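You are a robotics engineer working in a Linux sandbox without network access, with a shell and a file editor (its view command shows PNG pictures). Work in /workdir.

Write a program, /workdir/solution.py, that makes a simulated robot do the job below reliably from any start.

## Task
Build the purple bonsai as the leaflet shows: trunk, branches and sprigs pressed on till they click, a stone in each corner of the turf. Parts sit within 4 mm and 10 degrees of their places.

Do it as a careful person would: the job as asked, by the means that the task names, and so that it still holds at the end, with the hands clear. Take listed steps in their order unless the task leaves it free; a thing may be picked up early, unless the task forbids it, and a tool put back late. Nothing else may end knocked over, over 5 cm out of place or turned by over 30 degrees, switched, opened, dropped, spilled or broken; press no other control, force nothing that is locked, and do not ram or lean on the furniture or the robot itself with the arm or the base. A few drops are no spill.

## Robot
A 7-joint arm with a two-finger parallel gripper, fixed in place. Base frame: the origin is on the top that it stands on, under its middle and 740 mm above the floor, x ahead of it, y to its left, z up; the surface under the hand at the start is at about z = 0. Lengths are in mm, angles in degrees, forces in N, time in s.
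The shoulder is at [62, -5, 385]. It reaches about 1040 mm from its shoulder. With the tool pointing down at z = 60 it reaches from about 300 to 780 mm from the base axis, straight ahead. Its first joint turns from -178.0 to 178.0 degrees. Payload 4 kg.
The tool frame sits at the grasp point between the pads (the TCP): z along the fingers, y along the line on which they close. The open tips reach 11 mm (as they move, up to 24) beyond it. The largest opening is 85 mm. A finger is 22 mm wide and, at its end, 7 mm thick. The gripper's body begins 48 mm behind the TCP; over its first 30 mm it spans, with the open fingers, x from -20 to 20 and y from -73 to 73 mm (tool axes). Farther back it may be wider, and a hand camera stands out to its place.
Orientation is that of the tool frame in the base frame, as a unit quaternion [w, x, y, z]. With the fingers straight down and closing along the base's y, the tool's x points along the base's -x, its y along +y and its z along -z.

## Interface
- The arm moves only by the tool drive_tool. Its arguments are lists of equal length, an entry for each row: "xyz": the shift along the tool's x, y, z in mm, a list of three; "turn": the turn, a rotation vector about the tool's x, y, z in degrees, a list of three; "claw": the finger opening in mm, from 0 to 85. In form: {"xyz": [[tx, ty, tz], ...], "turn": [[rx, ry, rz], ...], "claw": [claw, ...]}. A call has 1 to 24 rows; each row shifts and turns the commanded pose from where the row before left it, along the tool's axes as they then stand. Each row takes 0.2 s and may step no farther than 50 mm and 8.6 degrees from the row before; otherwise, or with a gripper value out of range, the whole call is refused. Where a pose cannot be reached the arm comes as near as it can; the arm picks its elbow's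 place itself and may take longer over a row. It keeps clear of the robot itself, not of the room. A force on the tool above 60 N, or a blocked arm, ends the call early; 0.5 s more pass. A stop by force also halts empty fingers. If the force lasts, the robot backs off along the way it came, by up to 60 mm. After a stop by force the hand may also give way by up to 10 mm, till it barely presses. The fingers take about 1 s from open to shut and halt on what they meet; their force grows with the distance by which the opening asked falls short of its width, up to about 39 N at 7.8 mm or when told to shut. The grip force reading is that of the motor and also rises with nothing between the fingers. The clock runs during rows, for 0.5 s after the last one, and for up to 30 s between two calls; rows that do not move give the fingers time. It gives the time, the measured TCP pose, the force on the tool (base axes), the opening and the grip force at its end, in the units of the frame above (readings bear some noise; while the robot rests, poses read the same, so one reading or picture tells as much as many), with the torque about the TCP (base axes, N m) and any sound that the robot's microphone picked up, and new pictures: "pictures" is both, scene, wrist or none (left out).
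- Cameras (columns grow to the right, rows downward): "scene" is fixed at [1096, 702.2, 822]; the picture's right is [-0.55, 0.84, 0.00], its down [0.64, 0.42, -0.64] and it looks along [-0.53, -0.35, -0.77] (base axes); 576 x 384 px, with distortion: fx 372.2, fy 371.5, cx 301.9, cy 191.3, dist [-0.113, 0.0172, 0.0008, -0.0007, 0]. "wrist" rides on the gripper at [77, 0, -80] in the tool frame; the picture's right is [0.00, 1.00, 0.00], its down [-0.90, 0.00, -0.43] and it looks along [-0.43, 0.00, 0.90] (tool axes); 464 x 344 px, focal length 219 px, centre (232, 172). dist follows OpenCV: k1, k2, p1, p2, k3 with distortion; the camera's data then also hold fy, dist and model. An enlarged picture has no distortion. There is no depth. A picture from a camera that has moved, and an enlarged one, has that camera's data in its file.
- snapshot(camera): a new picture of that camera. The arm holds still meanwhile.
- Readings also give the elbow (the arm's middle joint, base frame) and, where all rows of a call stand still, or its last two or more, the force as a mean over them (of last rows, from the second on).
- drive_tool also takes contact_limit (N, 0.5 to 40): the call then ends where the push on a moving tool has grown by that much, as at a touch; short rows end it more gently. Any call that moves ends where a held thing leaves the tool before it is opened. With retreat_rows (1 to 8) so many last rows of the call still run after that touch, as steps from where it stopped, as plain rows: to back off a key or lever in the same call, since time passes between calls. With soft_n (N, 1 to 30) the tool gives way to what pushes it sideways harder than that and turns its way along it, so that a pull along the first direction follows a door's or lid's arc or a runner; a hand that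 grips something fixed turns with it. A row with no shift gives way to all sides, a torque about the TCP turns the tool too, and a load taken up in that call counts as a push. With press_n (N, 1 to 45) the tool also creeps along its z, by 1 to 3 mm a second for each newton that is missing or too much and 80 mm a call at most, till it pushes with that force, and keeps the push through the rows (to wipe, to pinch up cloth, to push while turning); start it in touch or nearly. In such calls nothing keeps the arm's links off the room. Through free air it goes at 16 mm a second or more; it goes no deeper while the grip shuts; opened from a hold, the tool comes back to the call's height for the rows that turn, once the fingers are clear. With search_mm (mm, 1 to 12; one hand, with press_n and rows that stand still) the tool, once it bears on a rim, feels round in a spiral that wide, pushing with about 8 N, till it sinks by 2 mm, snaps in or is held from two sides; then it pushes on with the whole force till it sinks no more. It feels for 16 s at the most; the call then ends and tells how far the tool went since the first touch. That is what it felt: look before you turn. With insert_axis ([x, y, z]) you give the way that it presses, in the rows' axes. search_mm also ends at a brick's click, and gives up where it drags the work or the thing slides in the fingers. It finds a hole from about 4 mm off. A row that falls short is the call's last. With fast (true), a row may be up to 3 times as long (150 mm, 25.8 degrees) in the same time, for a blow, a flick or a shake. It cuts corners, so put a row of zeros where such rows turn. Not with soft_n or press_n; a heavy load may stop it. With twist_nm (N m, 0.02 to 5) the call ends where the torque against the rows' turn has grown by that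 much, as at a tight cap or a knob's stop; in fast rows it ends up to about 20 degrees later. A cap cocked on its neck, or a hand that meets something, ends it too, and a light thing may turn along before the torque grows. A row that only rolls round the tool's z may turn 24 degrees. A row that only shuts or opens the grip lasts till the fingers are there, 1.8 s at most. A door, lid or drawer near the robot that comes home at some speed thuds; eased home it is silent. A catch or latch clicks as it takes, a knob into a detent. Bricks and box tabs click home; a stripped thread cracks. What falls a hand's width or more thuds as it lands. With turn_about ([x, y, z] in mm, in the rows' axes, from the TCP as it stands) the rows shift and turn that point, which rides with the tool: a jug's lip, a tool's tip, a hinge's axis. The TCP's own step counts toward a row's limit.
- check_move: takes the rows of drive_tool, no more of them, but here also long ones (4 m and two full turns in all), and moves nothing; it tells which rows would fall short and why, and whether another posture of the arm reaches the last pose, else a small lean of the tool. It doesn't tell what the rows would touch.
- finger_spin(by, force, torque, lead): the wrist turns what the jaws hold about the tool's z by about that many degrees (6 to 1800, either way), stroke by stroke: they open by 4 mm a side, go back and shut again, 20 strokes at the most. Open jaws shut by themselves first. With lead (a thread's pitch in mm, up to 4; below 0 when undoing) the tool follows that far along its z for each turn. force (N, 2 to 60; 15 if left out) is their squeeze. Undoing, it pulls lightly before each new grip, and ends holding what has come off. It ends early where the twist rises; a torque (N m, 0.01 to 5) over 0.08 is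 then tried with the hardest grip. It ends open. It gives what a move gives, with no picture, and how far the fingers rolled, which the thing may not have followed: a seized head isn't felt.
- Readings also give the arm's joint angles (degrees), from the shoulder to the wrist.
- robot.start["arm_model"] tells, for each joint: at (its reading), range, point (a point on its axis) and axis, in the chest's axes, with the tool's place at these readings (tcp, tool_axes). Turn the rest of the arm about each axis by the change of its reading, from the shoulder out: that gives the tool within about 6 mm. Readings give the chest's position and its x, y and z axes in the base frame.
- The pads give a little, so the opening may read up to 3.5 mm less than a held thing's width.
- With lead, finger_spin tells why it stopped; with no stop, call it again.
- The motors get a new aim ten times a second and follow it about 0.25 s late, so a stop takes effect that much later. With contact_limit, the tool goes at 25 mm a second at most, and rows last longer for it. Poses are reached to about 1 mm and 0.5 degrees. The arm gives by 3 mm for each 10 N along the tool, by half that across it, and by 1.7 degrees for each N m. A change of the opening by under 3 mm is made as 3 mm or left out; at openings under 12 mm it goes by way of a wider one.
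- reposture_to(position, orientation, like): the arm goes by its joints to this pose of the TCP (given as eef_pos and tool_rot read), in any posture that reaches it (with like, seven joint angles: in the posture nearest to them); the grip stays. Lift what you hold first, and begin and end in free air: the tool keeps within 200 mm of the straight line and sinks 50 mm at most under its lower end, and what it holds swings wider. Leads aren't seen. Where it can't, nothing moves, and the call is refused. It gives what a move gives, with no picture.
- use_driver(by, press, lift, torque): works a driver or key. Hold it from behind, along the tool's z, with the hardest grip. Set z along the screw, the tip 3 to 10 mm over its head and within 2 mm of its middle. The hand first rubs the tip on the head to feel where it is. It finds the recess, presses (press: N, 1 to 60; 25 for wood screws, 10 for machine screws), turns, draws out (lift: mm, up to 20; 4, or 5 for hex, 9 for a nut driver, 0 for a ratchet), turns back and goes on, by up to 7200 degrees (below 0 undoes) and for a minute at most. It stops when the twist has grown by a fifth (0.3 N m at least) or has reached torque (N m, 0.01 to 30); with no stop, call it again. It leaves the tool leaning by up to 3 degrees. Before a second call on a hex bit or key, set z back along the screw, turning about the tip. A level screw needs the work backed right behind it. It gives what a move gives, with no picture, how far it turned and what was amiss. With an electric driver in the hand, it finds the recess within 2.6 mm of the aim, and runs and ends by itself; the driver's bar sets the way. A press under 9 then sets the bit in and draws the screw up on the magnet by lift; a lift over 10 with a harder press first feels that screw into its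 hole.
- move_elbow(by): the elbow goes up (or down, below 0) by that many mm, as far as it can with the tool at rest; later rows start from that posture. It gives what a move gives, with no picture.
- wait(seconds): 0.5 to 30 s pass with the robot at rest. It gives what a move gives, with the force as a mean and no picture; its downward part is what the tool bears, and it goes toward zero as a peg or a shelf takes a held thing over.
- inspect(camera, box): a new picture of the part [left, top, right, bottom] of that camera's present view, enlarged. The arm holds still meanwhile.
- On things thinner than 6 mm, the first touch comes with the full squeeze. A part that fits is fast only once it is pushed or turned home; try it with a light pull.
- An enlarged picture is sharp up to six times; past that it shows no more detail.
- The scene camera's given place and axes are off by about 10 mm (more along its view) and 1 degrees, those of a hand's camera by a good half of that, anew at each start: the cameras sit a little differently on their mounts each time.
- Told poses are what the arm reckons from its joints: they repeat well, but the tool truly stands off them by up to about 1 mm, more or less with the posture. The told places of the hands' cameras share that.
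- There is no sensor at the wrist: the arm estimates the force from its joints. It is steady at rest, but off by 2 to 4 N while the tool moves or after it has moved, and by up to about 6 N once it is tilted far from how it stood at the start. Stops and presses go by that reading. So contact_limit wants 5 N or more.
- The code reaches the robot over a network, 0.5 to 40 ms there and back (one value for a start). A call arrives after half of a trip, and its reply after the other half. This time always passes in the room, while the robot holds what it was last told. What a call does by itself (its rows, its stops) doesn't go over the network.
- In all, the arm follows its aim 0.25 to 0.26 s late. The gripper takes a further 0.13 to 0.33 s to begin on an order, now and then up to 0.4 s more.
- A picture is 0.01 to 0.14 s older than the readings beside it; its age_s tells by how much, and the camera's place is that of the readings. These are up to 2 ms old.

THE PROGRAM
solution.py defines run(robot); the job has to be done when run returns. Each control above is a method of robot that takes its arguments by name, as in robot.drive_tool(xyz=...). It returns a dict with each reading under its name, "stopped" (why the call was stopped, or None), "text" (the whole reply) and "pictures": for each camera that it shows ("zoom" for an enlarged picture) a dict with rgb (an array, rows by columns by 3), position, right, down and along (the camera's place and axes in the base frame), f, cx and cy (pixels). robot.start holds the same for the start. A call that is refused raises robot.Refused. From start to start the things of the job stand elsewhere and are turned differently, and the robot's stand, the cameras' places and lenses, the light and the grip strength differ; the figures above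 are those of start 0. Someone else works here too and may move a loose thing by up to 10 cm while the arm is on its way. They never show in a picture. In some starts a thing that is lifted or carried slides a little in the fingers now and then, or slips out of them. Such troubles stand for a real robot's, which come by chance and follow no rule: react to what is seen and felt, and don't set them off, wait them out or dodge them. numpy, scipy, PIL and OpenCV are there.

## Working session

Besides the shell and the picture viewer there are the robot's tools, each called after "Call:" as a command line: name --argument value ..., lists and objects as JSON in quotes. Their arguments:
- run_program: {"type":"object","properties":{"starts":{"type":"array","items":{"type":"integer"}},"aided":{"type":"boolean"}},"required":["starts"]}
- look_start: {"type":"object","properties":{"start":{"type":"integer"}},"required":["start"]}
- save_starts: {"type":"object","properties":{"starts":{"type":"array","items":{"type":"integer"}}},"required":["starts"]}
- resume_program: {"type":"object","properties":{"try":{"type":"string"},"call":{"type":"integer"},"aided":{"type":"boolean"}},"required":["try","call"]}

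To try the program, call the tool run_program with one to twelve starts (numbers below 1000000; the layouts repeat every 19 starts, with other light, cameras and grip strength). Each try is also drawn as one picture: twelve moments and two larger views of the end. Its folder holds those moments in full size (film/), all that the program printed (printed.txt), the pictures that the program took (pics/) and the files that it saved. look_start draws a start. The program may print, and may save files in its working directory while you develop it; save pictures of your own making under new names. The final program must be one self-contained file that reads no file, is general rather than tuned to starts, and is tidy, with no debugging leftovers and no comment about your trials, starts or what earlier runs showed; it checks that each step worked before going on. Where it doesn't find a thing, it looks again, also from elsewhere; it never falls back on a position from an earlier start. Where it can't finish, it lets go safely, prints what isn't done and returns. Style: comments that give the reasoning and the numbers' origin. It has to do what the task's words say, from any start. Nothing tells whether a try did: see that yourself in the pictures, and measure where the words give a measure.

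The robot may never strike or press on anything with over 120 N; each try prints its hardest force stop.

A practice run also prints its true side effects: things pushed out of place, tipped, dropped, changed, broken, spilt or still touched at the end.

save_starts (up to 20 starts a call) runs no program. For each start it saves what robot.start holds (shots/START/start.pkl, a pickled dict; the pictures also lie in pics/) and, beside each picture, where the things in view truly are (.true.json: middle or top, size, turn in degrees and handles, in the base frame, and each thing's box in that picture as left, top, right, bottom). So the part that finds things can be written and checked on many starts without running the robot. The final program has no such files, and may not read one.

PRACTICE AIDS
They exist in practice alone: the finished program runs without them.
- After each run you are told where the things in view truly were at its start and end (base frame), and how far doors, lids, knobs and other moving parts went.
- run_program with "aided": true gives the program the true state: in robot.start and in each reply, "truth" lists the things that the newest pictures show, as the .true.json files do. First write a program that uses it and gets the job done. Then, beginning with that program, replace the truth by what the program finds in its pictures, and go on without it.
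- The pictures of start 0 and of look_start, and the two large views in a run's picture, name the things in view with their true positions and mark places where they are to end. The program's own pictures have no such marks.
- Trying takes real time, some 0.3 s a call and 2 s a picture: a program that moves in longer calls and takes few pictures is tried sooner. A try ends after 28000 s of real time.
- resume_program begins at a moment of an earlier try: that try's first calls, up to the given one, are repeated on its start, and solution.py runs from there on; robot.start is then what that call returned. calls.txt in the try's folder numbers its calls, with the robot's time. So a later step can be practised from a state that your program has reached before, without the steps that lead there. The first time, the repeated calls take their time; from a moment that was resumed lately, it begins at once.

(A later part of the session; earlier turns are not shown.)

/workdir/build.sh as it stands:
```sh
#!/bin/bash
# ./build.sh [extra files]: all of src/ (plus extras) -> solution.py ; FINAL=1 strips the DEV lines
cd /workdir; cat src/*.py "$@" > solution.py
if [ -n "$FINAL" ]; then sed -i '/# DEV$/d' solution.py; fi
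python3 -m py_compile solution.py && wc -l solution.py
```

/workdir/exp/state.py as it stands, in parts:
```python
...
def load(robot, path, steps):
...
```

```bash
cd /workdir; grep "stock\|check" runs/045_start15/log.txt | grep "stone\|check" | cut -c1-260 | head -60
```

```text
  93 stock [('sprig', 435, 121, 21, 90), ('sprig', 274, 77, 21, 90), ('sprig', 193, 415, 35, 90), ('sprig', 379, 468, 21, 90), ('sprig', 174, 322, 35, 90), ('sprig', 75, 325, 21, 90), ('sprig', 87, 420, 21, 90), ('sprig', 283, 167, 35, 90), ('sprig', 491, 472,
 110 stock [('stone', 623, 405, 10, 0)] 18
 146 check [ 0.4 -0.3  0.5] [ 0.  0. -0.] match 0.74 0.63 presence 1.07 base [-0.  -0.5 -0.4]
 156 stock [('stone', 363, 217, 10, 0)] 17
 190 check [ 0.2 -0.1  0.7] [ 0.   0.1 -0.2] match 0.79 0.83 presence 1.07 base [-0.4 -0.1 -0.5]
 196 stock [('stone', 429, 357, 10, 0)] 16
 235 check [-0.5 -0.   0.4] [0.1 0.  0.4] match 0.77 0.63 presence 1.20 base [-0.3 -0.3 -0.3]
 244 stock [('stone', 513, 363, 10, 0)] 15
 282 check [-0.3 -0.   0.1] [ 0.   0.1 -1.6] match 0.83 0.68 presence 1.08 base [-0.2  0.6 -0.1]
 500 check [-0.3 -0.2  0.2] [-0.1  0.3  0.2] match 0.55 0.93 presence 0.96 base [-0.5 -0.3 -0. ]
 643 check [0.4 0.3 0.4] [ 0.3 -0.2  0.6] match 0.07 0.54 presence -0.33 base [ 0.   0.1 -0. ]
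 651 check [ 0.5 -0.2  0.1] [ 0.2 -0.2  0.1] match 0.07 0.58 presence -0.41 base [ 0.1 -0.  -0.2]
 662 check [ 0.3 -0.1  0.2] [ 0.3 -0.2  0. ] match 0.06 0.61 presence -0.45 base [ 0.  -0.1 -0.2]
 778 check [0.3 0.1 0.1] [ 0.  -0.3 -0. ] match 0.69 0.55 presence 1.00 base [ 0.4  0.1 -0. ]
 870 check [ 0.3 -0.5 -0.4] [-0.2  0.   0. ] match 0.64 0.65 presence 0.95 base [ 0.7 -0.4  0. ]
 946 check [-0.8  0.2  0. ] [-0.1 -0.2  0.6] match 0.62 0.70 presence 0.55 base [-0.7  0.5 -0.2]
 988 check [0.1 0.  0.1] [-0.1  0.1 -0.1] match 0.07 0.73 presence -0.45 base [-0.3 -0.3 -0.2]
 993 check [-0.  0.  0.] [-0.1  0.1 -0.2] match 0.05 0.66 presence -0.64 base [-0.5 -0.2 -0.1]
 997 check [0.1 0.1 0. ] [-0.1  0.1 -0.2] match 0.04 0.65 presence -0.73 base [-0.4 -0.1 -0.1]
1236 check [-0.2 -0.1 -0.8] [-0.2 -0.  -0.1] match 0.77 0.60 presence 0.42 base [-0.  -0.5  0. ]
1280 check [-0.1  0.4 -0. ] [-0.  -0.  -0.2] match 0.00 0.55 presence -1.00 base [-0.1 -0.1 -0. ]
1285 check [-0.4  0.4  0.1] [-0.  -0.  -0.1] match 0.00 0.59 presence -1.00 base [-0.4 -0.  -0.1]
1293 check [-0.2  0.1 -0.1] [ 0.   0.  -0.1] match 0.00 0.63 presence -1.00 base [-0.2 -0.1  0.1]
1654 check [ 0.  -0.1  0.2] [-0.  0.  0.] match 0.00 0.57 presence -0.88 base [-0.  -0.1 -0.2]
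1658 check [-0.1 -0.   0.3] [ 0.   0.  -0.1] match 0.00 0.61 presence -0.84 base [-0.3 -0.1 -0.3]
1663 check [-0.2 -0.   0.4] [-0.   0.  -0.1] match 0.00 0.59 presence -0.77 base [-0.3 -0.2 -0.3]
2069 check [-0.1 -0.2 -0.1] [ 0.   0.1 -0.5] match 0.00 0.52 presence -0.48 base [0.  0.5 0. ]
2074 check [-0.4 -0.1 -0.1] [ 0.   0.  -0.5] match 0.00 0.53 presence -0.65 base [-0.2  0.6  0. ]
2081 check [-0.5  0.  -0.1] [ 0.   0.  -0.5] match 0.00 0.55 presence -0.61 base [-0.3  0.8  0. ]
2453 check [ 0.3 -0.1  0.3] [0.  0.  0.5] match 0.74 0.62 presence 1.08 base [-0.1 -0.6 -0.2]
2462 check [-0.   0.6  0.3] [ 0.  -0.1  0.2] match 0.74 0.66 presence 0.85 base [-0.4  0.7 -0.3]
2478 check [ 1.9 -2.8  0.1] [ 0.   0.1 -3. ] match 0.34 0.62 presence -0.05 base [-0.2  0.  -0.1]
2490 check [ 2.  -2.5  0. ] [-0.   0.  -5.6] match 0.28 0.61 presence -0.09 base [-0.2  0.2  0. ]
2499 check [ 2.5 -3.1  0.1] [-0.   0.1 -5.3] match 0.23 0.61 presence 0.48 base [-0.2  0.1 -0.1]
2535 check [-0.2 -0.2 -0.2] [ 0.1  0.1 -0.6] match 0.77 0.71 presence 1.02 base [0.2 0.9 0.2]
2543 stock [('stone', 440, 278, 66, 0)] 1
2554 stock [('stone', 439, 277, 66, 0)] 1
2565 stock [('stone', 440, 278, 66, 0)] 1
```

```bash
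cd /workdir; FINAL=1 ./build.sh && python tmp/lint.py; grep -n "DEV\|log(\|dump(\|RESUME\|save(" solution.py | head; awk 'length>138' solution.py | wc -l; cp solution.py exp/final_046.py; sed -n 1,40p solution.py
```

```text
2767 solution.py
undefined set()
unused {'run'}
unused methods/attrs set()
unknown attrs {'FAR', 'HOMES'}
0
"""Builds the purple bonsai in the leaflet's order: four stones, the trunk, three branches and ten sprigs.

Seeing: every thing has a simple solid model, whose outline is fitted to enlarged pictures from several sides. The
planter serves to calibrate both cameras first.
Moving: grips are chosen so that the hand has room both where a part lies and at its place; routes are planned round
all that has been found. A part that lies badly is laid down another way first.
Joining: a part is measured in the fingers and against its peg, felt onto it, and pressed till it clicks.
Checking: each step is checked by sight, by the fingers' opening or by the click. What has slipped, dropped or been
moved is looked for again, and the step is repeated.
"""
from contextlib import suppress
from copy import copy
from functools import cached_property, lru_cache

import cv2
import numpy as np
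from scipy.sparse.csgraph import dijkstra
from scipy.spatial import ConvexHull, cKDTree
from scipy.spatial.distance import cdist
from scipy.spatial.transform import Rotation

# ---------------------------------------------------------------- geometry
# Poses are 4 x 4 matrices, lengths mm, angles degrees unless said otherwise.

EX, EY, UP = np.eye(3)


def unit(v):
    v = np.asarray(v, float)
    return v / np.maximum(np.linalg.norm(v, axis=-1, keepdims=True), 1e-12)


def norm(v):
    return np.linalg.norm(v, axis=-1)


def rot(vector):
    """Rotation matrix of a rotation vector in degrees."""
    return Rotation.from_rotvec(np.radians(vector)).as_matrix()
```

Call:
run_program --starts '[106,107,108,109]'

```text
start 106: the program ran to its end; ended at 4281 s after 2329 calls; force stops 0; side effects: tree short on the floor; picture: runs/046_start106/film.png
truly, at the start (base frame, mm): tree planter middle [489.0, 189.0, 41.0], turned -126.0 degrees; marble stone middle [685.0, 443.0, 10.0], turned -83.0 degrees; marble stone middle [313.0, 252.0, 10.0], turned 64.0 degrees; marble stone middle [567.0, 389.0, 10.0], turned -75.0 degrees; marble stone middle [343.0, 467.0, 10.0], turned -126.0 degrees; wrapped trunk middle [909.0, 98.0, 34.0], turned -39.0 degrees; long branch middle [779.0, 247.0, 50.0], turned -177.0 degrees; short branch middle [821.0, 386.0, 33.0], turned -98.0 degrees; forked branch middle [715.0, 130.0, 33.0], turned -42.0 degrees; round sprig middle [-49.0, 246.0, 21.0], turned -159.0 degrees; round sprig middle [325.0, 329.0, 21.0], turned 5.0 degrees; round sprig middle [0.0, 395.0, 21.0], turned -178.0 degrees; round sprig middle [514.0, 461.0, 21.0], turned -77.0 degrees; round sprig middle [167.0, 268.0, 35.0], turned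 82.0 degrees; round sprig middle [327.0, 134.0, 21.0], turned -5.0 degrees; round sprig middle [70.0, 423.0, 21.0], turned -33.0 degrees
truly, at the end (base frame, mm): tree planter middle [504.0, 207.0, 41.0], turned -132.0 degrees; marble stone middle [482.0, 130.0, 66.0], turned -140.0 degrees; marble stone middle [430.0, 174.0, 66.0], turned -131.0 degrees; marble stone middle [524.0, 280.0, 66.0], turned -155.0 degrees; marble stone middle [574.0, 235.0, 66.0], turned 158.0 degrees; wrapped trunk middle [523.0, 202.0, 153.0], turned -133.0 degrees; long branch middle [571.0, 279.0, 163.0], turned -133.0 degrees; forked branch middle [569.0, 166.0, 203.0], turned -131.0 degrees; round sprig middle [-49.0, 246.0, 21.0], turned -159.0 degrees; round sprig middle [607.0, 317.0, 201.0], turned 101.0 degrees; round sprig middle [553.0, 309.0, 213.0], turned 80.0 degrees; round sprig middle [584.0, 194.0, 255.0], turned 54.0 degrees; round sprig middle [598.0, 140.0, 240.0], turned 161.0 degrees; round sprig middle [588.0, 284.0, 186.0], turned 48.0 degrees; round sprig middle [599.0, 258.0, 219.0], turned 31.0 degrees; round sprig middle [502.0, 223.0, 260.0], turned 46.0 degrees
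Stopped: the stone 2 is not in its place
Not done: stone 1, stone 2, short branch, sprig 1 on the short branch, sprig 2 on the short branch, sprig 3 on the short branch

start 107: the program ran to its end; ended at 1943 s after 1227 calls; force stops 0; side effects: none; picture: runs/046_start107/film.png
truly, at the start (base frame, mm): tree planter middle [520.0, 240.0, 41.0], turned 180.0 degrees; marble stone middle [689.0, 336.0, 10.0], turned 62.0 degrees; marble stone middle [553.0, 89.0, 10.0], turned 77.0 degrees; marble stone middle [682.0, 257.0, 10.0], turned 145.0 degrees; marble stone middle [448.0, 367.0, 10.0], turned 156.0 degrees; wrapped trunk middle [1027.0, 173.0, 34.0], turned 2.0 degrees; long branch middle [887.0, 294.0, 50.0], turned 169.0 degrees; short branch middle [911.0, 443.0, 25.0], turned 29.0 degrees; forked branch middle [779.0, 98.0, 19.0], turned 168.0 degrees; round sprig middle [600.0, 358.0, 21.0], turned -117.0 degrees; round sprig middle [50.0, 331.0, 21.0], turned -59.0 degrees; round sprig middle [362.0, 408.0, 21.0], turned -51.0 degrees; round sprig middle [519.0, 471.0, 21.0], turned -61.0 degrees; round sprig middle [58.0, 414.0, 21.0], turned -105.0 degrees; round sprig middle [247.0, 312.0, 35.0], turned 110.0 degrees; round sprig middle [102.0, 483.0, 21.0], turned 114.0 degrees
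truly, at the end (base frame, mm): tree planter middle [520.0, 240.0, 41.0], turned -180.0 degrees; marble stone middle [594.0, 274.0, 66.0], turned -179.0 degrees; marble stone middle [595.0, 206.0, 66.0], turned -179.0 degrees; marble stone middle [446.0, 207.0, 66.0], turned 180.0 degrees; marble stone middle [447.0, 273.0, 66.0], turned -178.0 degrees; wrapped trunk middle [529.0, 223.0, 153.0], turned -180.0 degrees; long branch middle [618.0, 240.0, 163.0], turned 180.0 degrees; short branch middle [449.0, 240.0, 182.0], turned 180.0 degrees; forked branch middle [533.0, 164.0, 203.0], turned 180.0 degrees; round sprig middle [533.0, 126.0, 240.0], turned 23.0 degrees; round sprig middle [446.0, 206.0, 237.0], turned 61.0 degrees; round sprig middle [622.0, 206.0, 219.0], turned -159.0 degrees; round sprig middle [530.0, 252.0, 260.0], turned 37.0 degrees; round sprig middle [627.0, 274.0, 213.0], turned 22.0 degrees; round sprig middle [502.0, 168.0, 259.0], turned 43.0 degrees; round sprig middle [670.0, 240.0, 201.0], turned -152.0 degrees
The bonsai is built.

start 108: the program ran to its end; ended at 1824 s after 1180 calls; force stops 0; side effects: none; picture: runs/046_start108/film.png
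truly, at the start (base frame, mm): tree planter middle [566.0, 216.0, 41.0], turned -178.0 degrees; marble stone middle [553.0, 385.0, 10.0], turned -154.0 degrees; marble stone middle [472.0, 378.0, 10.0], turned -152.0 degrees; marble stone middle [248.0, 460.0, 10.0], turned -124.0 degrees; marble stone middle [351.0, 459.0, 10.0], turned -65.0 degrees; wrapped trunk middle [882.0, 127.0, 47.0], turned 83.0 degrees; long branch middle [847.0, 257.0, 50.0], turned 174.0 degrees; short branch middle [859.0, 390.0, 32.0], turned 69.0 degrees; forked branch middle [758.0, 137.0, 33.0], turned 169.0 degrees; round sprig middle [365.0, 371.0, 21.0], turned 51.0 degrees; round sprig middle [74.0, 417.0, 21.0], turned -175.0 degrees; round sprig middle [241.0, 383.0, 35.0], turned -175.0 degrees; round sprig middle [301.0, 359.0, 35.0], turned 88.0 degrees; round sprig middle [343.0, 124.0, 21.0], turned 111.0 degrees; round sprig middle [59.0, 316.0, 21.0], turned 42.0 degrees; round sprig middle [361.0, 243.0, 21.0], turned -133.0 degrees
truly, at the end (base frame, mm): tree planter middle [567.0, 216.0, 41.0], turned -178.0 degrees; marble stone middle [640.0, 252.0, 66.0], turned -177.0 degrees; marble stone middle [642.0, 185.0, 66.0], turned -177.0 degrees; marble stone middle [495.0, 181.0, 66.0], turned -176.0 degrees; marble stone middle [492.0, 247.0, 66.0], turned -176.0 degrees; wrapped trunk middle [576.0, 200.0, 153.0], turned -178.0 degrees; long branch middle [664.0, 220.0, 163.0], turned -178.0 degrees; short branch middle [495.0, 214.0, 182.0], turned -178.0 degrees; forked branch middle [582.0, 141.0, 203.0], turned -178.0 degrees; round sprig middle [613.0, 150.0, 255.0], turned 49.0 degrees; round sprig middle [672.0, 254.0, 213.0], turned 43.0 degrees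; round sprig middle [576.0, 229.0, 260.0], turned 24.0 degrees; round sprig middle [584.0, 103.0, 240.0], turned 30.0 degrees; round sprig middle [451.0, 212.0, 218.0], turned 71.0 degrees; round sprig middle [494.0, 179.0, 237.0], turned 97.0 degrees; round sprig middle [551.0, 144.0, 259.0], turned 61.0 degrees
The bonsai is built.

start 109: the program ran to its end; ended at 1998 s after 1259 calls; force stops 0; side effects: none; picture: runs/046_start109/film.png
truly, at the start (base frame, mm): tree planter middle [520.0, 240.0, 41.0], turned 180.0 degrees; marble stone middle [588.0, 377.0, 10.0], turned 80.0 degrees; marble stone middle [526.0, 385.0, 10.0], turned 111.0 degrees; marble stone middle [425.0, 441.0, 10.0], turned -121.0 degrees; marble stone middle [639.0, 127.0, 10.0], turned -12.0 degrees; wrapped trunk middle [964.0, 171.0, 46.0], turned 160.0 degrees; long branch middle [916.0, 402.0, 32.0], turned 65.0 degrees; short branch middle [744.0, 438.0, 22.0], turned -151.0 degrees; forked branch middle [789.0, 126.0, 33.0], turned -37.0 degrees; round sprig middle [305.0, 305.0, 35.0], turned -24.0 degrees; round sprig middle [203.0, 214.0, 35.0], turned 59.0 degrees; round sprig middle [78.0, 330.0, 21.0], turned -12.0 degrees; round sprig middle [445.0, 128.0, 21.0], turned -31.0 degrees; round sprig middle [233.0, 353.0, 35.0], turned -163.0 degrees; round sprig middle [299.0, 462.0, 21.0], turned 49.0 degrees; round sprig middle [349.0, 121.0, 21.0], turned -101.0 degrees
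truly, at the end (base frame, mm): tree planter middle [520.0, 240.0, 41.0], turned 180.0 degrees; marble stone middle [594.0, 273.0, 66.0], turned -180.0 degrees; marble stone middle [594.0, 206.0, 66.0], turned -179.0 degrees; marble stone middle [446.0, 273.0, 66.0], turned -177.0 degrees; marble stone middle [447.0, 206.0, 66.0], turned 176.0 degrees; wrapped trunk middle [529.0, 223.0, 153.0], turned 179.0 degrees; long branch middle [618.0, 239.0, 163.0], turned 179.0 degrees; short branch middle [448.0, 240.0, 182.0], turned -179.0 degrees; forked branch middle [533.0, 164.0, 203.0], turned -179.0 degrees; round sprig middle [404.0, 239.0, 218.0], turned 77.0 degrees; round sprig middle [564.0, 172.0, 255.0], turned 165.0 degrees; round sprig middle [447.0, 206.0, 237.0], turned 86.0 degrees; round sprig middle [622.0, 205.0, 219.0], turned -133.0 degrees; round sprig middle [530.0, 252.0, 260.0], turned 49.0 degrees; round sprig middle [534.0, 126.0, 240.0], turned 72.0 degrees; round sprig middle [448.0, 274.0, 231.0], turned 2.0 degrees
The bonsai is built.
```

```bash
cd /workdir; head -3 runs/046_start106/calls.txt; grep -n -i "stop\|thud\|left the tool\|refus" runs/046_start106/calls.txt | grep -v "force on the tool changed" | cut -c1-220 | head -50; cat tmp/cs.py
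```

```text
1 1.4 s drive_tool
2 4.0 s reposture_to
3 5.0 s wait
import sys,glob,cv2,numpy as np,os
R=glob.glob('/workdir/runs/'+sys.argv[1]+'*')[0]
fs=sorted(glob.glob(R+'/pics/*.png'),key=lambda f:int(os.path.basename(f).split('_')[0]))
calls=[l.split() for l in open(R+'/calls.txt') if l[0].isdigit()]
pc=[c for c in calls if c[3] in('inspect','snapshot')]
fs=[f for f in fs if not os.path.basename(f).startswith('000')]
assert len(fs)==len(pc),(len(fs),len(pc))
a=sys.argv[2:]
if a[0]=='t': sel=[k for k,c in enumerate(pc) if float(a[1])<=float(c[1])<=float(a[2])][::int(a[3]) if len(a)>3 else 1]
else: sel=[k for k,c in enumerate(pc) if c[0] in a]
W=int(os.environ.get('W',310)); H=W*3//4; cols=1560//W
tiles=[]
for k in sel:
    im=cv2.resize(cv2.imread(fs[k]),(W,H),interpolation=cv2.INTER_AREA); cv2.putText(im,f'{pc[k][0]} {float(pc[k][1]):.0f}s',(3,15),0,0.5,(0,255,255),2); tiles.append(im)
cols=min(cols,len(tiles))
while len(tiles)%cols: tiles.append(np.zeros((H,W,3),np.uint8))
cv2.imwrite('/workdir/tmp/a.png',np.vstack([np.hstack(tiles[i:i+cols]) for i in range(0,len(tiles),cols)])); print(len(sel))
```

View /workdir/runs/046_start106/film.png

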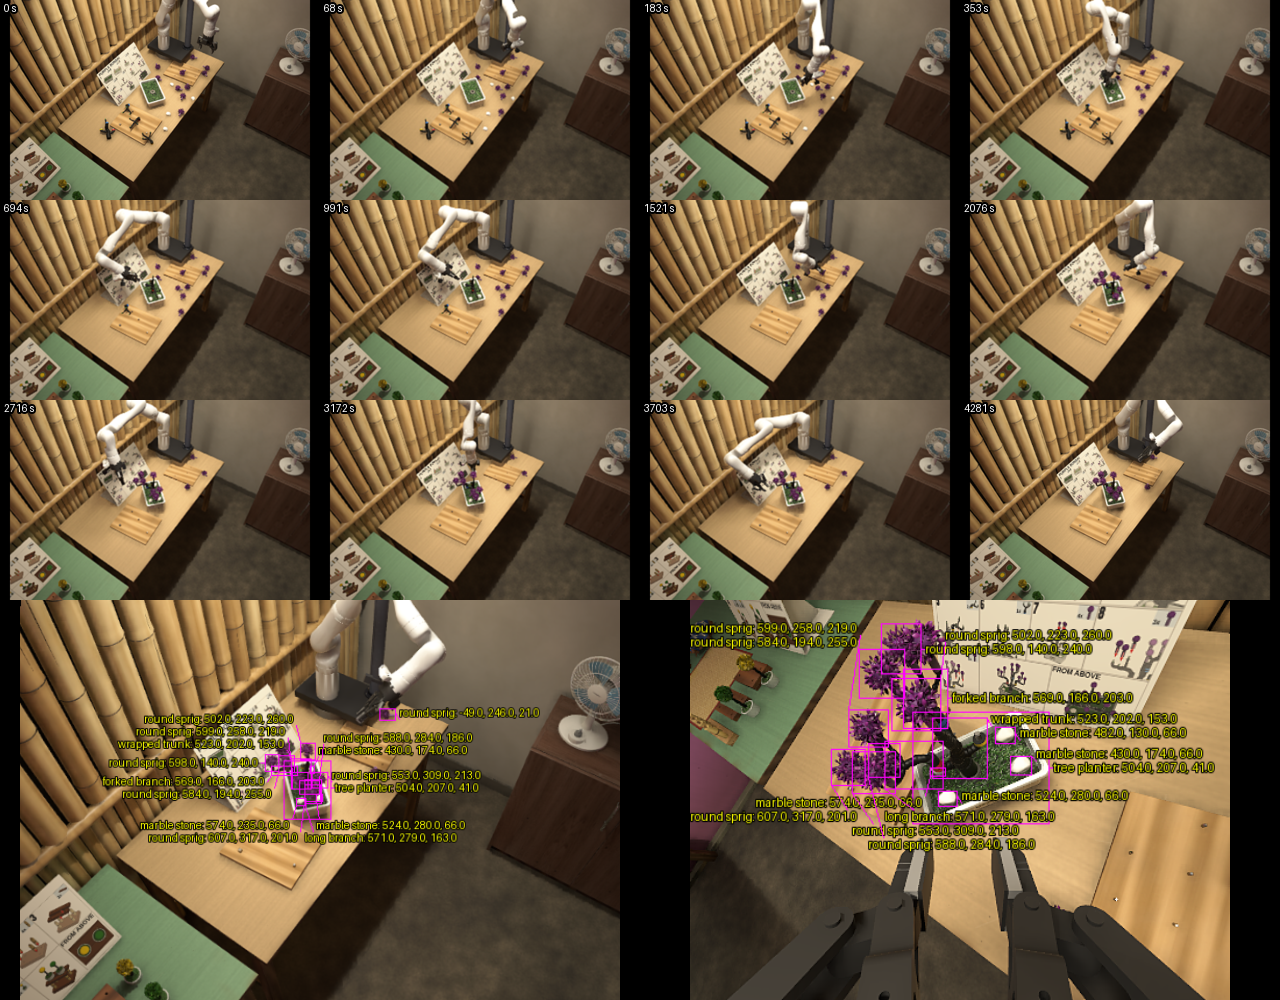

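```bash
cd /workdir; W=256 python tmp/cs.py 046_start106 t 480 720; awk '$2>520 && $2<700 {printf "%s:%s:%s ", $1,$2,substr($4,1,4)}' runs/046_start106/calls.txt; ls runs/046_start106/film; ls runs/046_start106/pics | head -5
```

```text
29
341:520.7:driv 342:522.0:driv 343:523.1:driv 344:524.4:driv 345:525.7:driv 346:526.7:driv 347:527.6:driv 348:529.0:driv 349:530.5:driv 350:531.7:repo 351:532.7:wait 352:532.8:insp 353:535.6:repo 354:538.3:repo 355:541.0:repo 356:542.0:wait 357:542.1:insp 358:542.3:insp 359:545.7:repo 360:546.7:wait 361:546.8:insp 362:549.0:repo 363:551.2:repo 364:552.2:wait 365:552.2:insp 366:558.3:driv 367:561.1:repo 368:563.7:repo 369:566.4:repo 370:569.0:repo 371:571.6:repo 372:572.6:wait 373:572.6:insp 374:574.1:driv 375:576.4:driv 376:577.7:driv 377:578.8:wait 378:581.1:driv 379:582.1:wait 380:582.1:insp 381:583.9:repo 382:584.9:wait 383:586.2:driv 384:588.5:repo 385:589.5:wait 386:589.5:insp 387:592.1:repo 388:594.6:repo 389:597.1:repo 390:598.1:wait 391:598.1:insp 392:600.3:repo 393:602.5:repo 394:603.5:wait 395:603.6:insp 396:608.2:repo 397:610.4:repo 398:611.4:wait 399:611.4:insp 400:614.3:repo 401:617.1:repo 402:619.9:repo 403:622.7:repo 404:625.4:repo 405:626.5:wait 406:626.5:insp 407:629.3:repo 408:632.0:repo 409:634.7:repo 410:637.5:repo 411:640.2:repo 412:642.9:repo 413:644.0:wait 414:644.0:insp 415:644.0:insp 416:644.0:insp 417:646.8:repo 418:649.5:repo 419:650.6:wait 420:650.6:insp 421:653.5:repo 422:656.3:repo 423:657.3:wait 424:657.3:insp 425:659.2:repo 426:660.9:repo 427:662.0:wait 428:662.0:insp 429:662.0:insp 430:662.0:insp 431:694.4:repo 432:695.4:wait 433:695.4:insp 434:698.4:repo 00_0s.png
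01_68s.png
02_183s.png
03_353s.png
04_694s.png
05_991s.png
06_1521s.png
07_2076s.png
08_2716s.png
09_3172s.png
10_3703s.png
11_4281s.png
000_scene.json
000_scene.png
000_wrist.json
000_wrist.png
005_wrist.json
```

View /workdir/tmp/a.png

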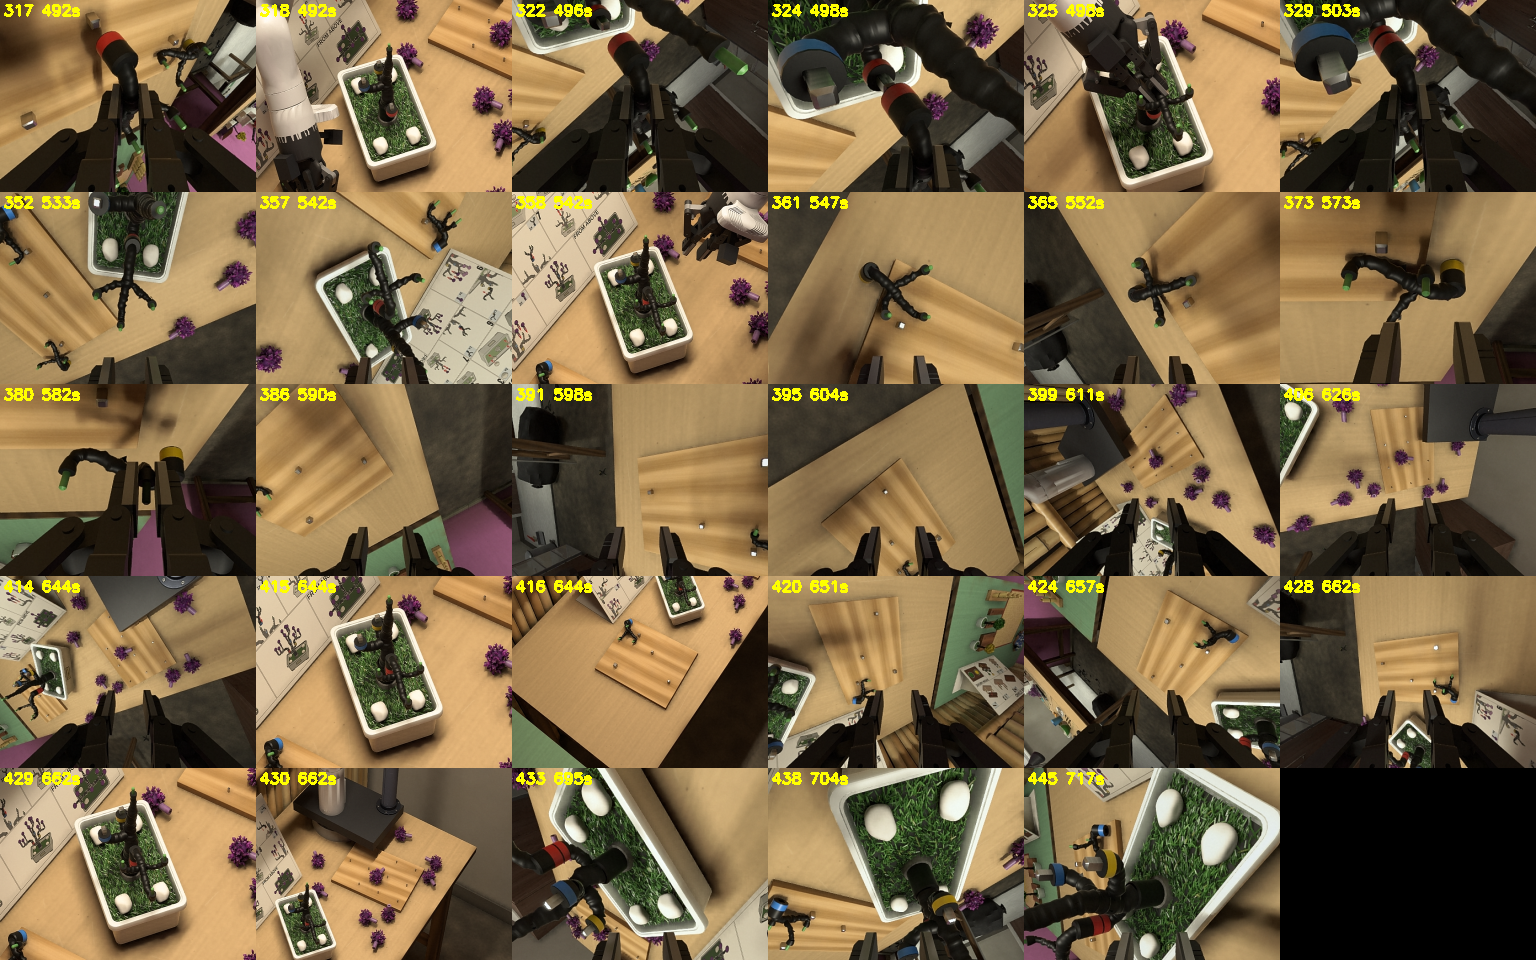

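```bash
cd /workdir; W=520 python tmp/cs.py 046_start106 365 373 380 386 391 395; ls runs/046_start106/pics | awk -F_ '$1>=372 && $1<=392' ; cat runs/046_start106/pics/380_*.json; cat runs/046_start106/pics/373_*.json;  cat runs/046_start106/pics/386_*.json; cat src/60_arm.py
```

```text
6
372_zoom.json
372_zoom.png
# ---------------------------------------------------------------- driving the arm

GIVE = 0.33  # mm for each N: the least that arm, pads and part give together, so making way by this never overshoots


class Arm:
    """The robot's controls, with what has to be remembered between calls."""

    def __init__(self, robot):
        self.robot, self.reading = robot, robot.start
        self.kin = Kinematics(robot.start)
        self.aim = self.tool  # rows count from the commanded pose, not from the measured one
        self.claw = 85.0
        self.mount = NOMINAL_MOUNT
        scene, self.wrist = (robot.start["pictures"][camera] for camera in ("scene", "wrist"))
        self.gains = dict(scene=colour_gains(scene["rgb"].reshape(-1, 3)), wrist=np.ones(3))  # table and wall are both of wood
        self.scene = View(dict(scene, gains=self.gains["scene"]), robot_body(self.kin, self.joints, self.opening), self.tool)
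        self.settled, self.scene_is_calibrated = True, False
        self.clicks = 0  # how many snaps the microphone has heard

    @property
    def tool(self):
        w, x, y, z = self.reading["tool_rot"]
        return pose(self.reading["eef_pos"], Rotation.from_quat([x, y, z, w]).as_matrix())

    @property
    def joints(self):
        return np.array(self.reading["joint angles"], float)

    @property
    def opening(self):
        return float(self.reading["grip_width"])

    @property
    def force(self):
        return np.array(self.reading["ft_force"], float)

    def call(self, control, **arguments):
        try:
            self.reading = getattr(self.robot, control)(**arguments)
        except self.robot.Refused as refusal:
            raise NoWay(f"{control} was refused: {refusal}") from None
        self.settled = False
        DEV["cpu"] = time.process_time()  # DEV
        self.listen(self.reading)
        log(control, {k: v for k, v in arguments.items() if k not in ("xyz", "turn", "claw", "like", "orientation", "position")}, "->", brief(self.reading))  # DEV
        return self.reading["stopped"]

    def listen(self, reply):
        heard = [line for line in reply["text"].splitlines() if line.startswith("heard")]
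        self.clicks += sum(line.count("snap") + line.count("click") for line in heard)

    def drive(self, poses, **options):
        """Rows through these poses. Returns why the call was stopped, or None."""
        steps = inv(np.array([self.aim, *poses[:-1]])) @ np.array(poses)
        stopped = self.call("drive_tool", xyz=steps[:, :3, 3].tolist(), turn=rotvec(steps[:, :3, :3]).tolist(),
                            claw=[self.claw] * len(poses), **options)
        self.aim = self.tool if stopped or "press_n" in options or gap(self.tool, poses[-1])[0] > 6 else poses[-1]
        return stopped

    def line(self, target, step=25.0, **options):
        """Straight to a pose, ending with a still row in which the arm catches up."""
        distance, angle = gap(self.aim, target)
        count = int(np.clip(np.ceil(max(distance / step, angle / 6)), 1, 23))
        return self.drive([between(self.aim, target, k / count) for k in range(1, count + 1)] + [target], **options)

    def glide(self, target, step=25.0):
        """A straight move that should meet nothing."""
        stopped = self.line(target, step)
        if stopped or gap(self.tool, target)[0] > 6:
            raise Blocked(f"a straight move fell short ({stopped})")
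        self.settled = True

    def push(self, force, aside=0.0):
        """Pushes straight down."""
        self.drive([shifted(self.aim, aside)] * 4, press_n=force, insert_axis=(-self.aim[2, :3]).tolist())

    def press(self, forces, clicks, floor):
        """Presses harder and harder till a new click is heard, or till the tool is so low that the fingers must be
        sliding (which it returns), and takes the load off again. Under load the arm does not give straight: a third
        of a push goes sideways and would cock the part, so it makes way for that."""
        before, given = self.force, np.zeros(3)
        for force in forces:
            if self.clicks == clicks and self.tool[2, 3] > floor:
                aside = GIVE * (self.force - before) * [1, 1, 0]
                self.push(force, aside)
                given += aside
                log("pressed", force, "%.1f" % (self.tool[2, 3] - floor), given)  # DEV
        sunk = self.tool[2, 3] <= floor
        for _ in range(4):
            if self.force[2] > 6:
                self.drive([shifted(self.aim, GIVE * self.force[2] * UP - 0.6 * given)] * 2)
                self.aim, given = self.tool, 0.4 * given
        return sunk

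    def grip(self, opening):
        opening = float(np.clip(opening, 0, 85))
        if opening != self.claw:
            self.claw = opening
            self.drive([self.aim])

    def rest(self):
        if not self.settled:
            self.call("wait", seconds=0.5)
            self.settled = True

    def follow(self, route):
        """Goes through postures in short hops. On a long one the robot may choose a way of its own, which takes no
        account of the room."""
        for goal in route:
            start = self.joints
            hops = int(max(np.abs(goal - start) @ JOINT_WEIGHT / 70, np.abs(goal - start).max() / 45)) + 1
            for share in np.arange(1, hops + 1) / hops:
                self.hop(start + share * (goal - start))
        if gap(self.tool, self.aim)[0] > 10:
            self.aim = self.tool
            raise Blocked("the arm did not arrive")

    def hop(self, q, splits=2):
        target = self.kin.forward(q)
        x, y, z, w = Rotation.from_matrix(target[:3, :3]).as_quat().tolist()
        t0, q0 = self.reading["t"] + time.process_time() - DEV.get("cpu", 0), self.joints  # DEV
        try:
            stopped = self.call("reposture_to", position=target[:3, 3].tolist(), orientation=[w, x, y, z], like=q.tolist())
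        except NoWay:  # as a rule, only because the wrist passes through its straight posture
            log("   REFUSED hop", q0, q)  # DEV
            if splits == 0:
                raise
            self.hop((self.joints + q) / 2, splits - 1)
            return self.hop(q, splits - 1)
        log("   dq", (self.joints - q).round(), "dt %.1f" % (self.reading["t"] - t0), q0.round(), q.round())  # DEV
        self.aim = target
        if stopped or gap(self.tool, target)[0] > 40:  # stretched out, it ends up to 20 mm off with nothing in its way
            self.aim = self.tool
            raise Blocked(f"the arm was stopped on its way ({stopped or 'it met something'})")

    def camera(self):
        """The hand camera as it stands, without a new picture."""
        return View(self.wrist, hand_body(self.opening), self.tool, self.mount)

    def look(self, at=None, radius=None, camera="wrist"):
        """A new picture: the whole view, or enlarged to show a ball of this radius round a point."""
        self.rest()
        whole = self.camera() if camera == "wrist" else self.scene
        if at is None or not whole.shows(at):
            reply = self.robot.snapshot(camera=camera)
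        else:
            middle, depth = whole.project(at)
            share = np.clip(2 * radius * whole.focal[1] / depth / whole.size[1], 1 / 6, 1)
            corner = np.clip(middle - share * whole.size / 2, 0, (1 - share) * whole.size)
            reply = self.robot.inspect(camera=camera, box=[*corner.tolist(), *(corner + share * whole.size).tolist()])
        self.listen(reply)
        self.reading = dict(self.reading, t=reply.get("t", self.reading["t"])); DEV["cpu"] = time.process_time()  # DEV
        picture = dict(reply["pictures"].get("zoom") or reply["pictures"][camera], gains=self.gains[camera])
        DEV["truth"] = reply.get("truth")  # DEV
        if camera == "wrist":
            view = View(picture, hand_body(self.opening), self.tool, self.mount)
        else:
            view = View(picture, robot_body(self.kin, self.joints, self.opening), self.tool)
            view.pose = self.scene.pose
        keep(view, picture, self)  # DEV
        return view

cat: 'runs/046_start106/pics/380_*.json': No such file or directory
cat: 'runs/046_start106/pics/373_*.json': No such file or directory
cat: 'runs/046_start106/pics/386_*.json': No such file or directory
```

View /workdir/tmp/a.png

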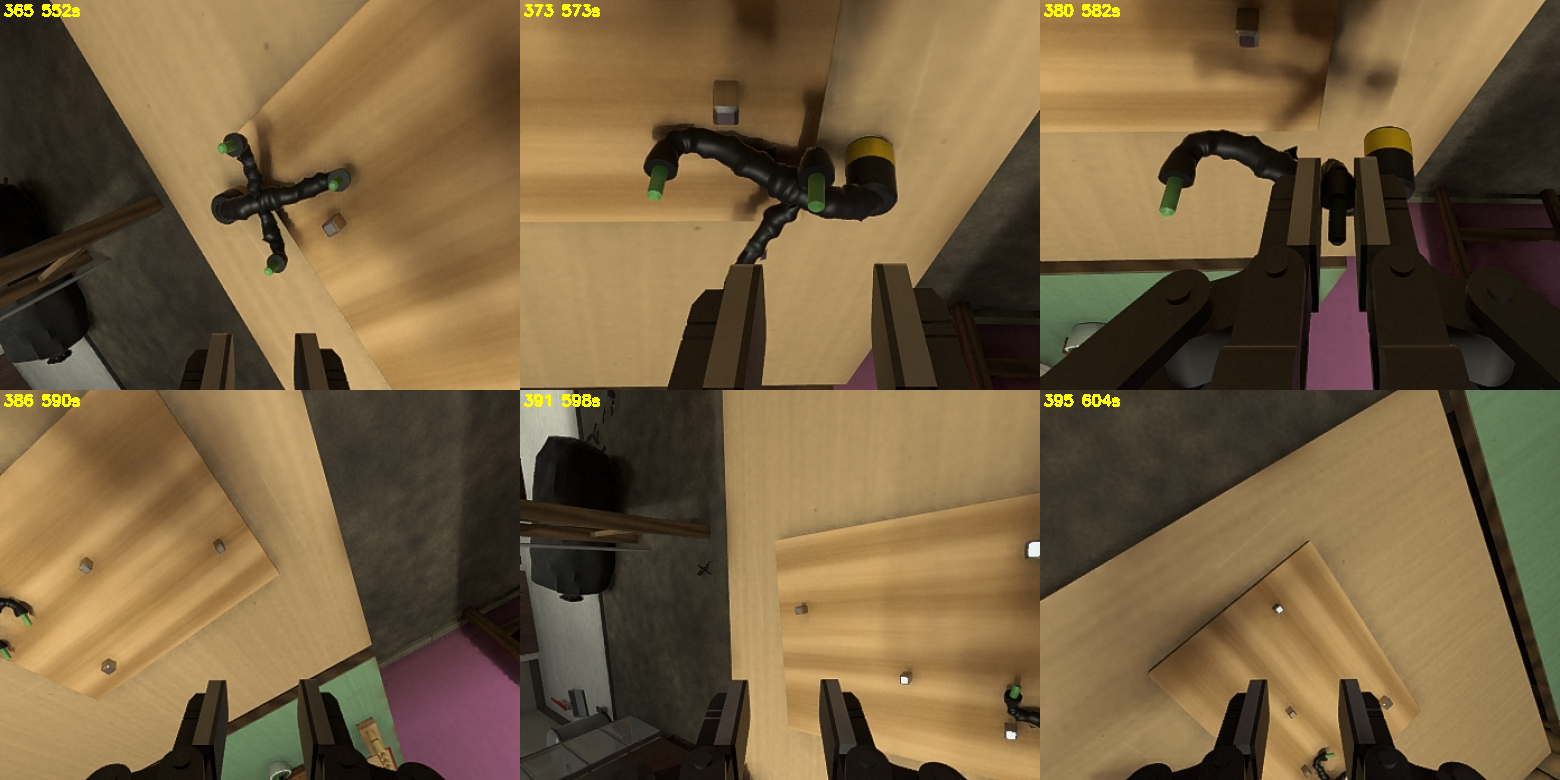

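```bash
cd /workdir; cat > tmp/cs2.py <<'E'
import sys,glob,cv2,numpy as np,os,json
R=glob.glob('/workdir/runs/'+sys.argv[1]+'*')[0]
fs=sorted(glob.glob(R+'/pics/*.png'),key=lambda f:int(os.path.basename(f).split('_')[0]))
calls=[l.split() for l in open(R+'/calls.txt') if l[0].isdigit()]
pc=[c for c in calls if c[3] in('inspect','snapshot')]
fs=[f for f in fs if not os.path.basename(f).startswith('000')]
J=[json.load(open(f[:-3]+'json')) for f in fs]
sc=json.load(open(R+'/pics/000_scene.json'))
key=[k for k in sc if 'pos' in k][0]
sel=[k for k,c in enumerate(pc) if float(sys.argv[2])<=float(c[1])<=float(sys.argv[3]) and np.allclose(J[k][key],sc[key],atol=1)]
sel=sel[::int(sys.argv[4])]
W=int(os.environ.get('W',256)); H=W*2//3; cols=1560//W; tiles=[]
for k in sel:
    im=cv2.resize(cv2.imread(fs[k]),(W,H),interpolation=cv2.INTER_AREA); cv2.putText(im,f'{pc[k][0]} {float(pc[k][1]):.0f}s',(3,15),0,0.5,(0,255,255),2); tiles.append(im)
while len(tiles)%cols: tiles.append(np.zeros((H,W,3),np.uint8))
cv2.imwrite('/workdir/tmp/a.png',np.vstack([np.hstack(tiles[i:i+cols]) for i in range(0,len(tiles),cols)])); print(len(sel))
E
python tmp/cs2.py 046_start106 1200 2800 1
```

```text
43
```

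View /workdir/tmp/a.png

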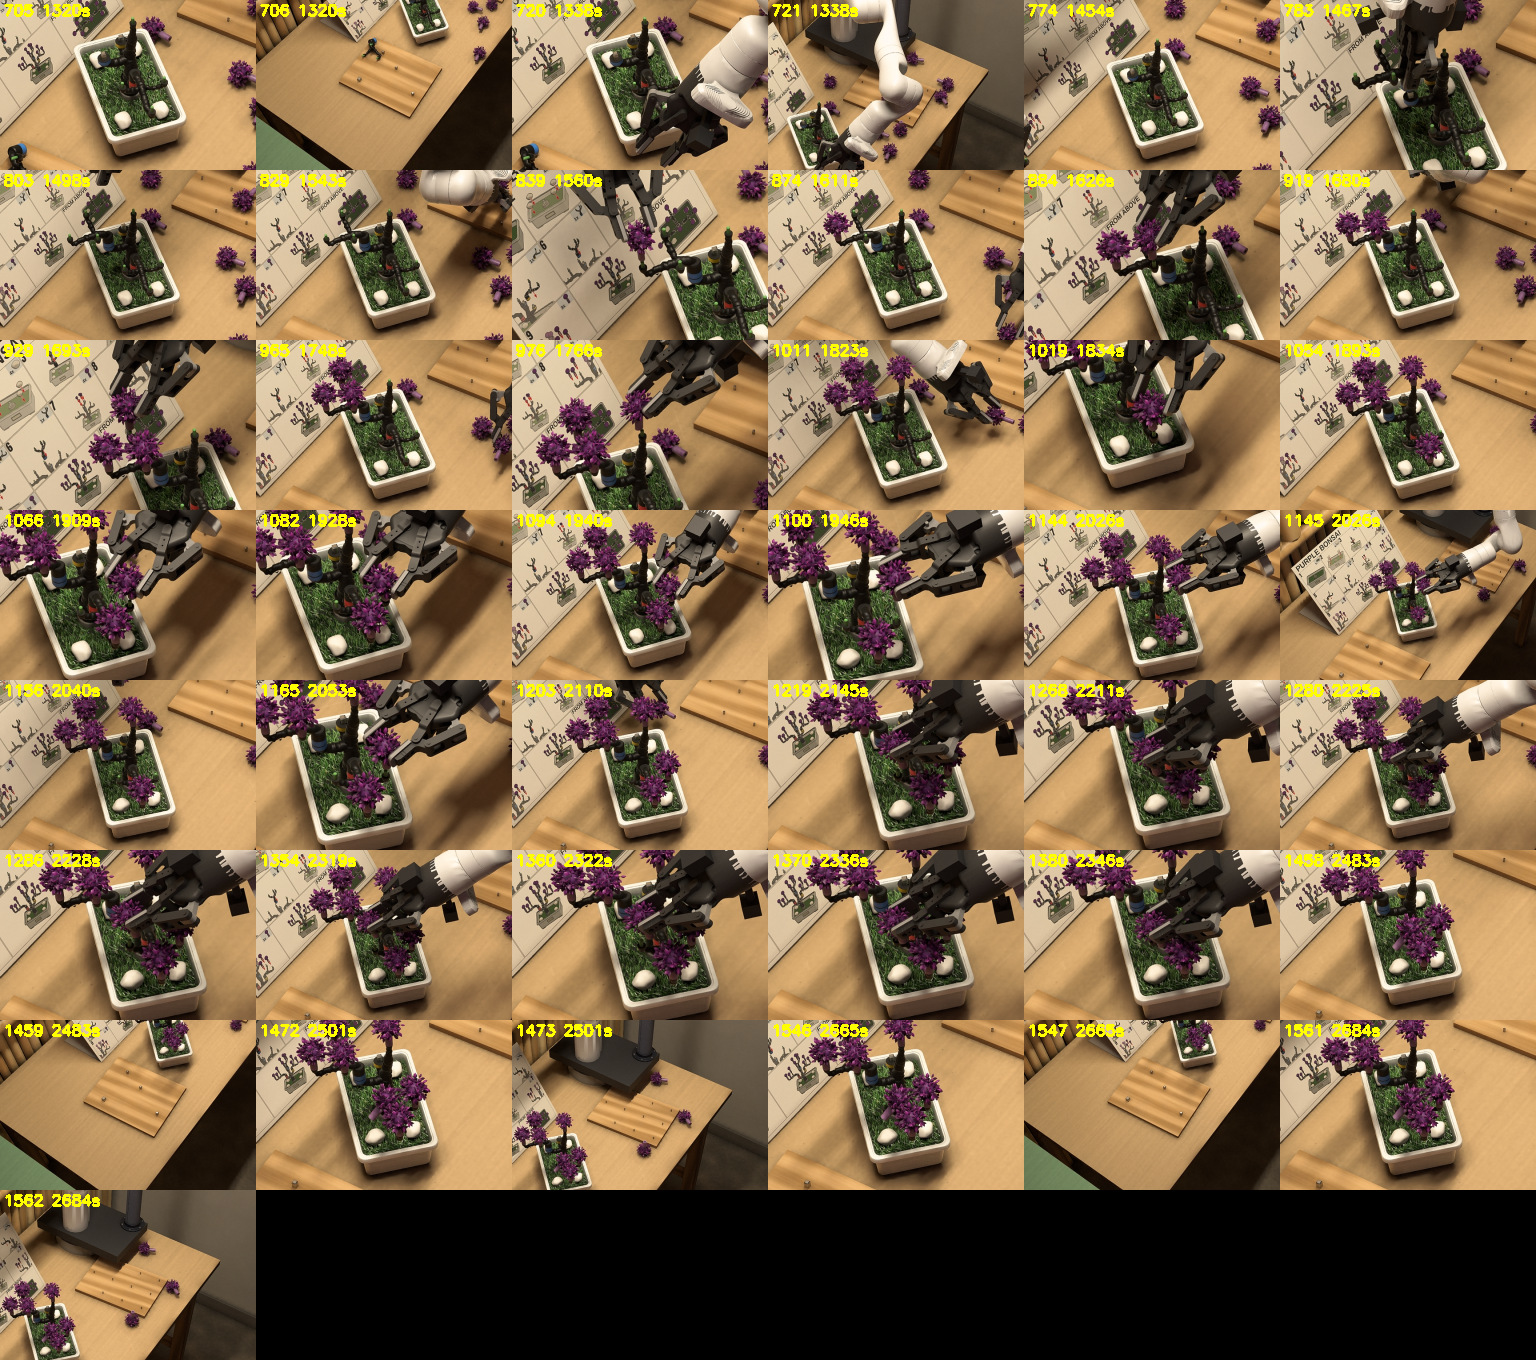

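```bash
cd /workdir; awk '$2>1890 && $2<2030 {printf "%s:%s:%s ", $1,$2,substr($4,1,4)}' runs/046_start106/calls.txt; W=390 python tmp/cs.py 046_start106 t 1900 1990
```

```text
1051:1891.6:driv 1052:1892.6:wait 1053:1892.7:insp 1054:1892.7:insp 1055:1894.0:repo 1056:1897.0:repo 1057:1899.8:repo 1058:1903.1:repo 1059:1904.1:wait 1060:1904.2:insp 1061:1906.2:repo 1062:1907.2:wait 1063:1907.3:insp 1064:1908.6:driv 1065:1908.7:insp 1066:1908.7:insp 1067:1910.2:driv 1068:1911.8:driv 1069:1913.1:driv 1070:1914.1:wait 1071:1915.2:driv 1072:1916.4:driv 1073:1917.8:driv 1074:1919.1:driv 1075:1920.1:wait 1076:1921.2:driv 1077:1922.4:driv 1078:1925.1:driv 1079:1926.4:driv 1080:1927.4:wait 1081:1927.5:insp 1082:1927.5:insp 1083:1928.8:driv 1084:1930.2:driv 1085:1931.5:driv 1086:1932.8:driv 1087:1934.1:driv 1088:1935.0:driv 1089:1935.9:driv 1090:1936.8:driv 1091:1939.4:driv 1092:1940.4:wait 1093:1940.4:insp 1094:1940.5:insp 1095:1943.3:repo 1096:1944.3:wait 1097:1944.4:insp 1098:1945.7:driv 1099:1945.8:insp 1100:1945.8:insp 1101:1947.1:driv 1102:1950.2:driv 1103:1951.2:wait 1104:1953.2:driv 1105:1954.6:driv 1106:1957.7:driv 1107:1958.7:wait 1108:1960.6:driv 1109:1962.6:driv 1110:1965.7:driv 1111:1966.7:wait 1112:1968.7:driv 1113:1970.0:driv 1114:1973.2:driv 1115:1974.2:wait 1116:1976.1:driv 1117:1977.7:driv 1118:1980.8:driv 1119:1981.8:wait 1120:1983.8:driv 1121:1985.8:driv 1122:1988.9:driv 1123:1989.9:wait 1124:1991.8:driv 1125:1993.2:driv 1126:1996.3:driv 1127:1997.3:wait 1128:1999.2:driv 1129:2001.2:driv 1130:2004.3:driv 1131:2005.4:wait 1132:2007.3:driv 1133:2008.7:driv 1134:2011.8:driv 1135:2012.8:wait 1136:2014.7:driv 1137:2016.7:driv 1138:2019.8:driv 1139:2020.8:wait 1140:2022.7:driv 1141:2024.7:driv 1142:2025.7:wait 1143:2025.7:insp 1144:2025.7:insp 1145:2025.9:insp 1146:2027.3:repo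 11
```

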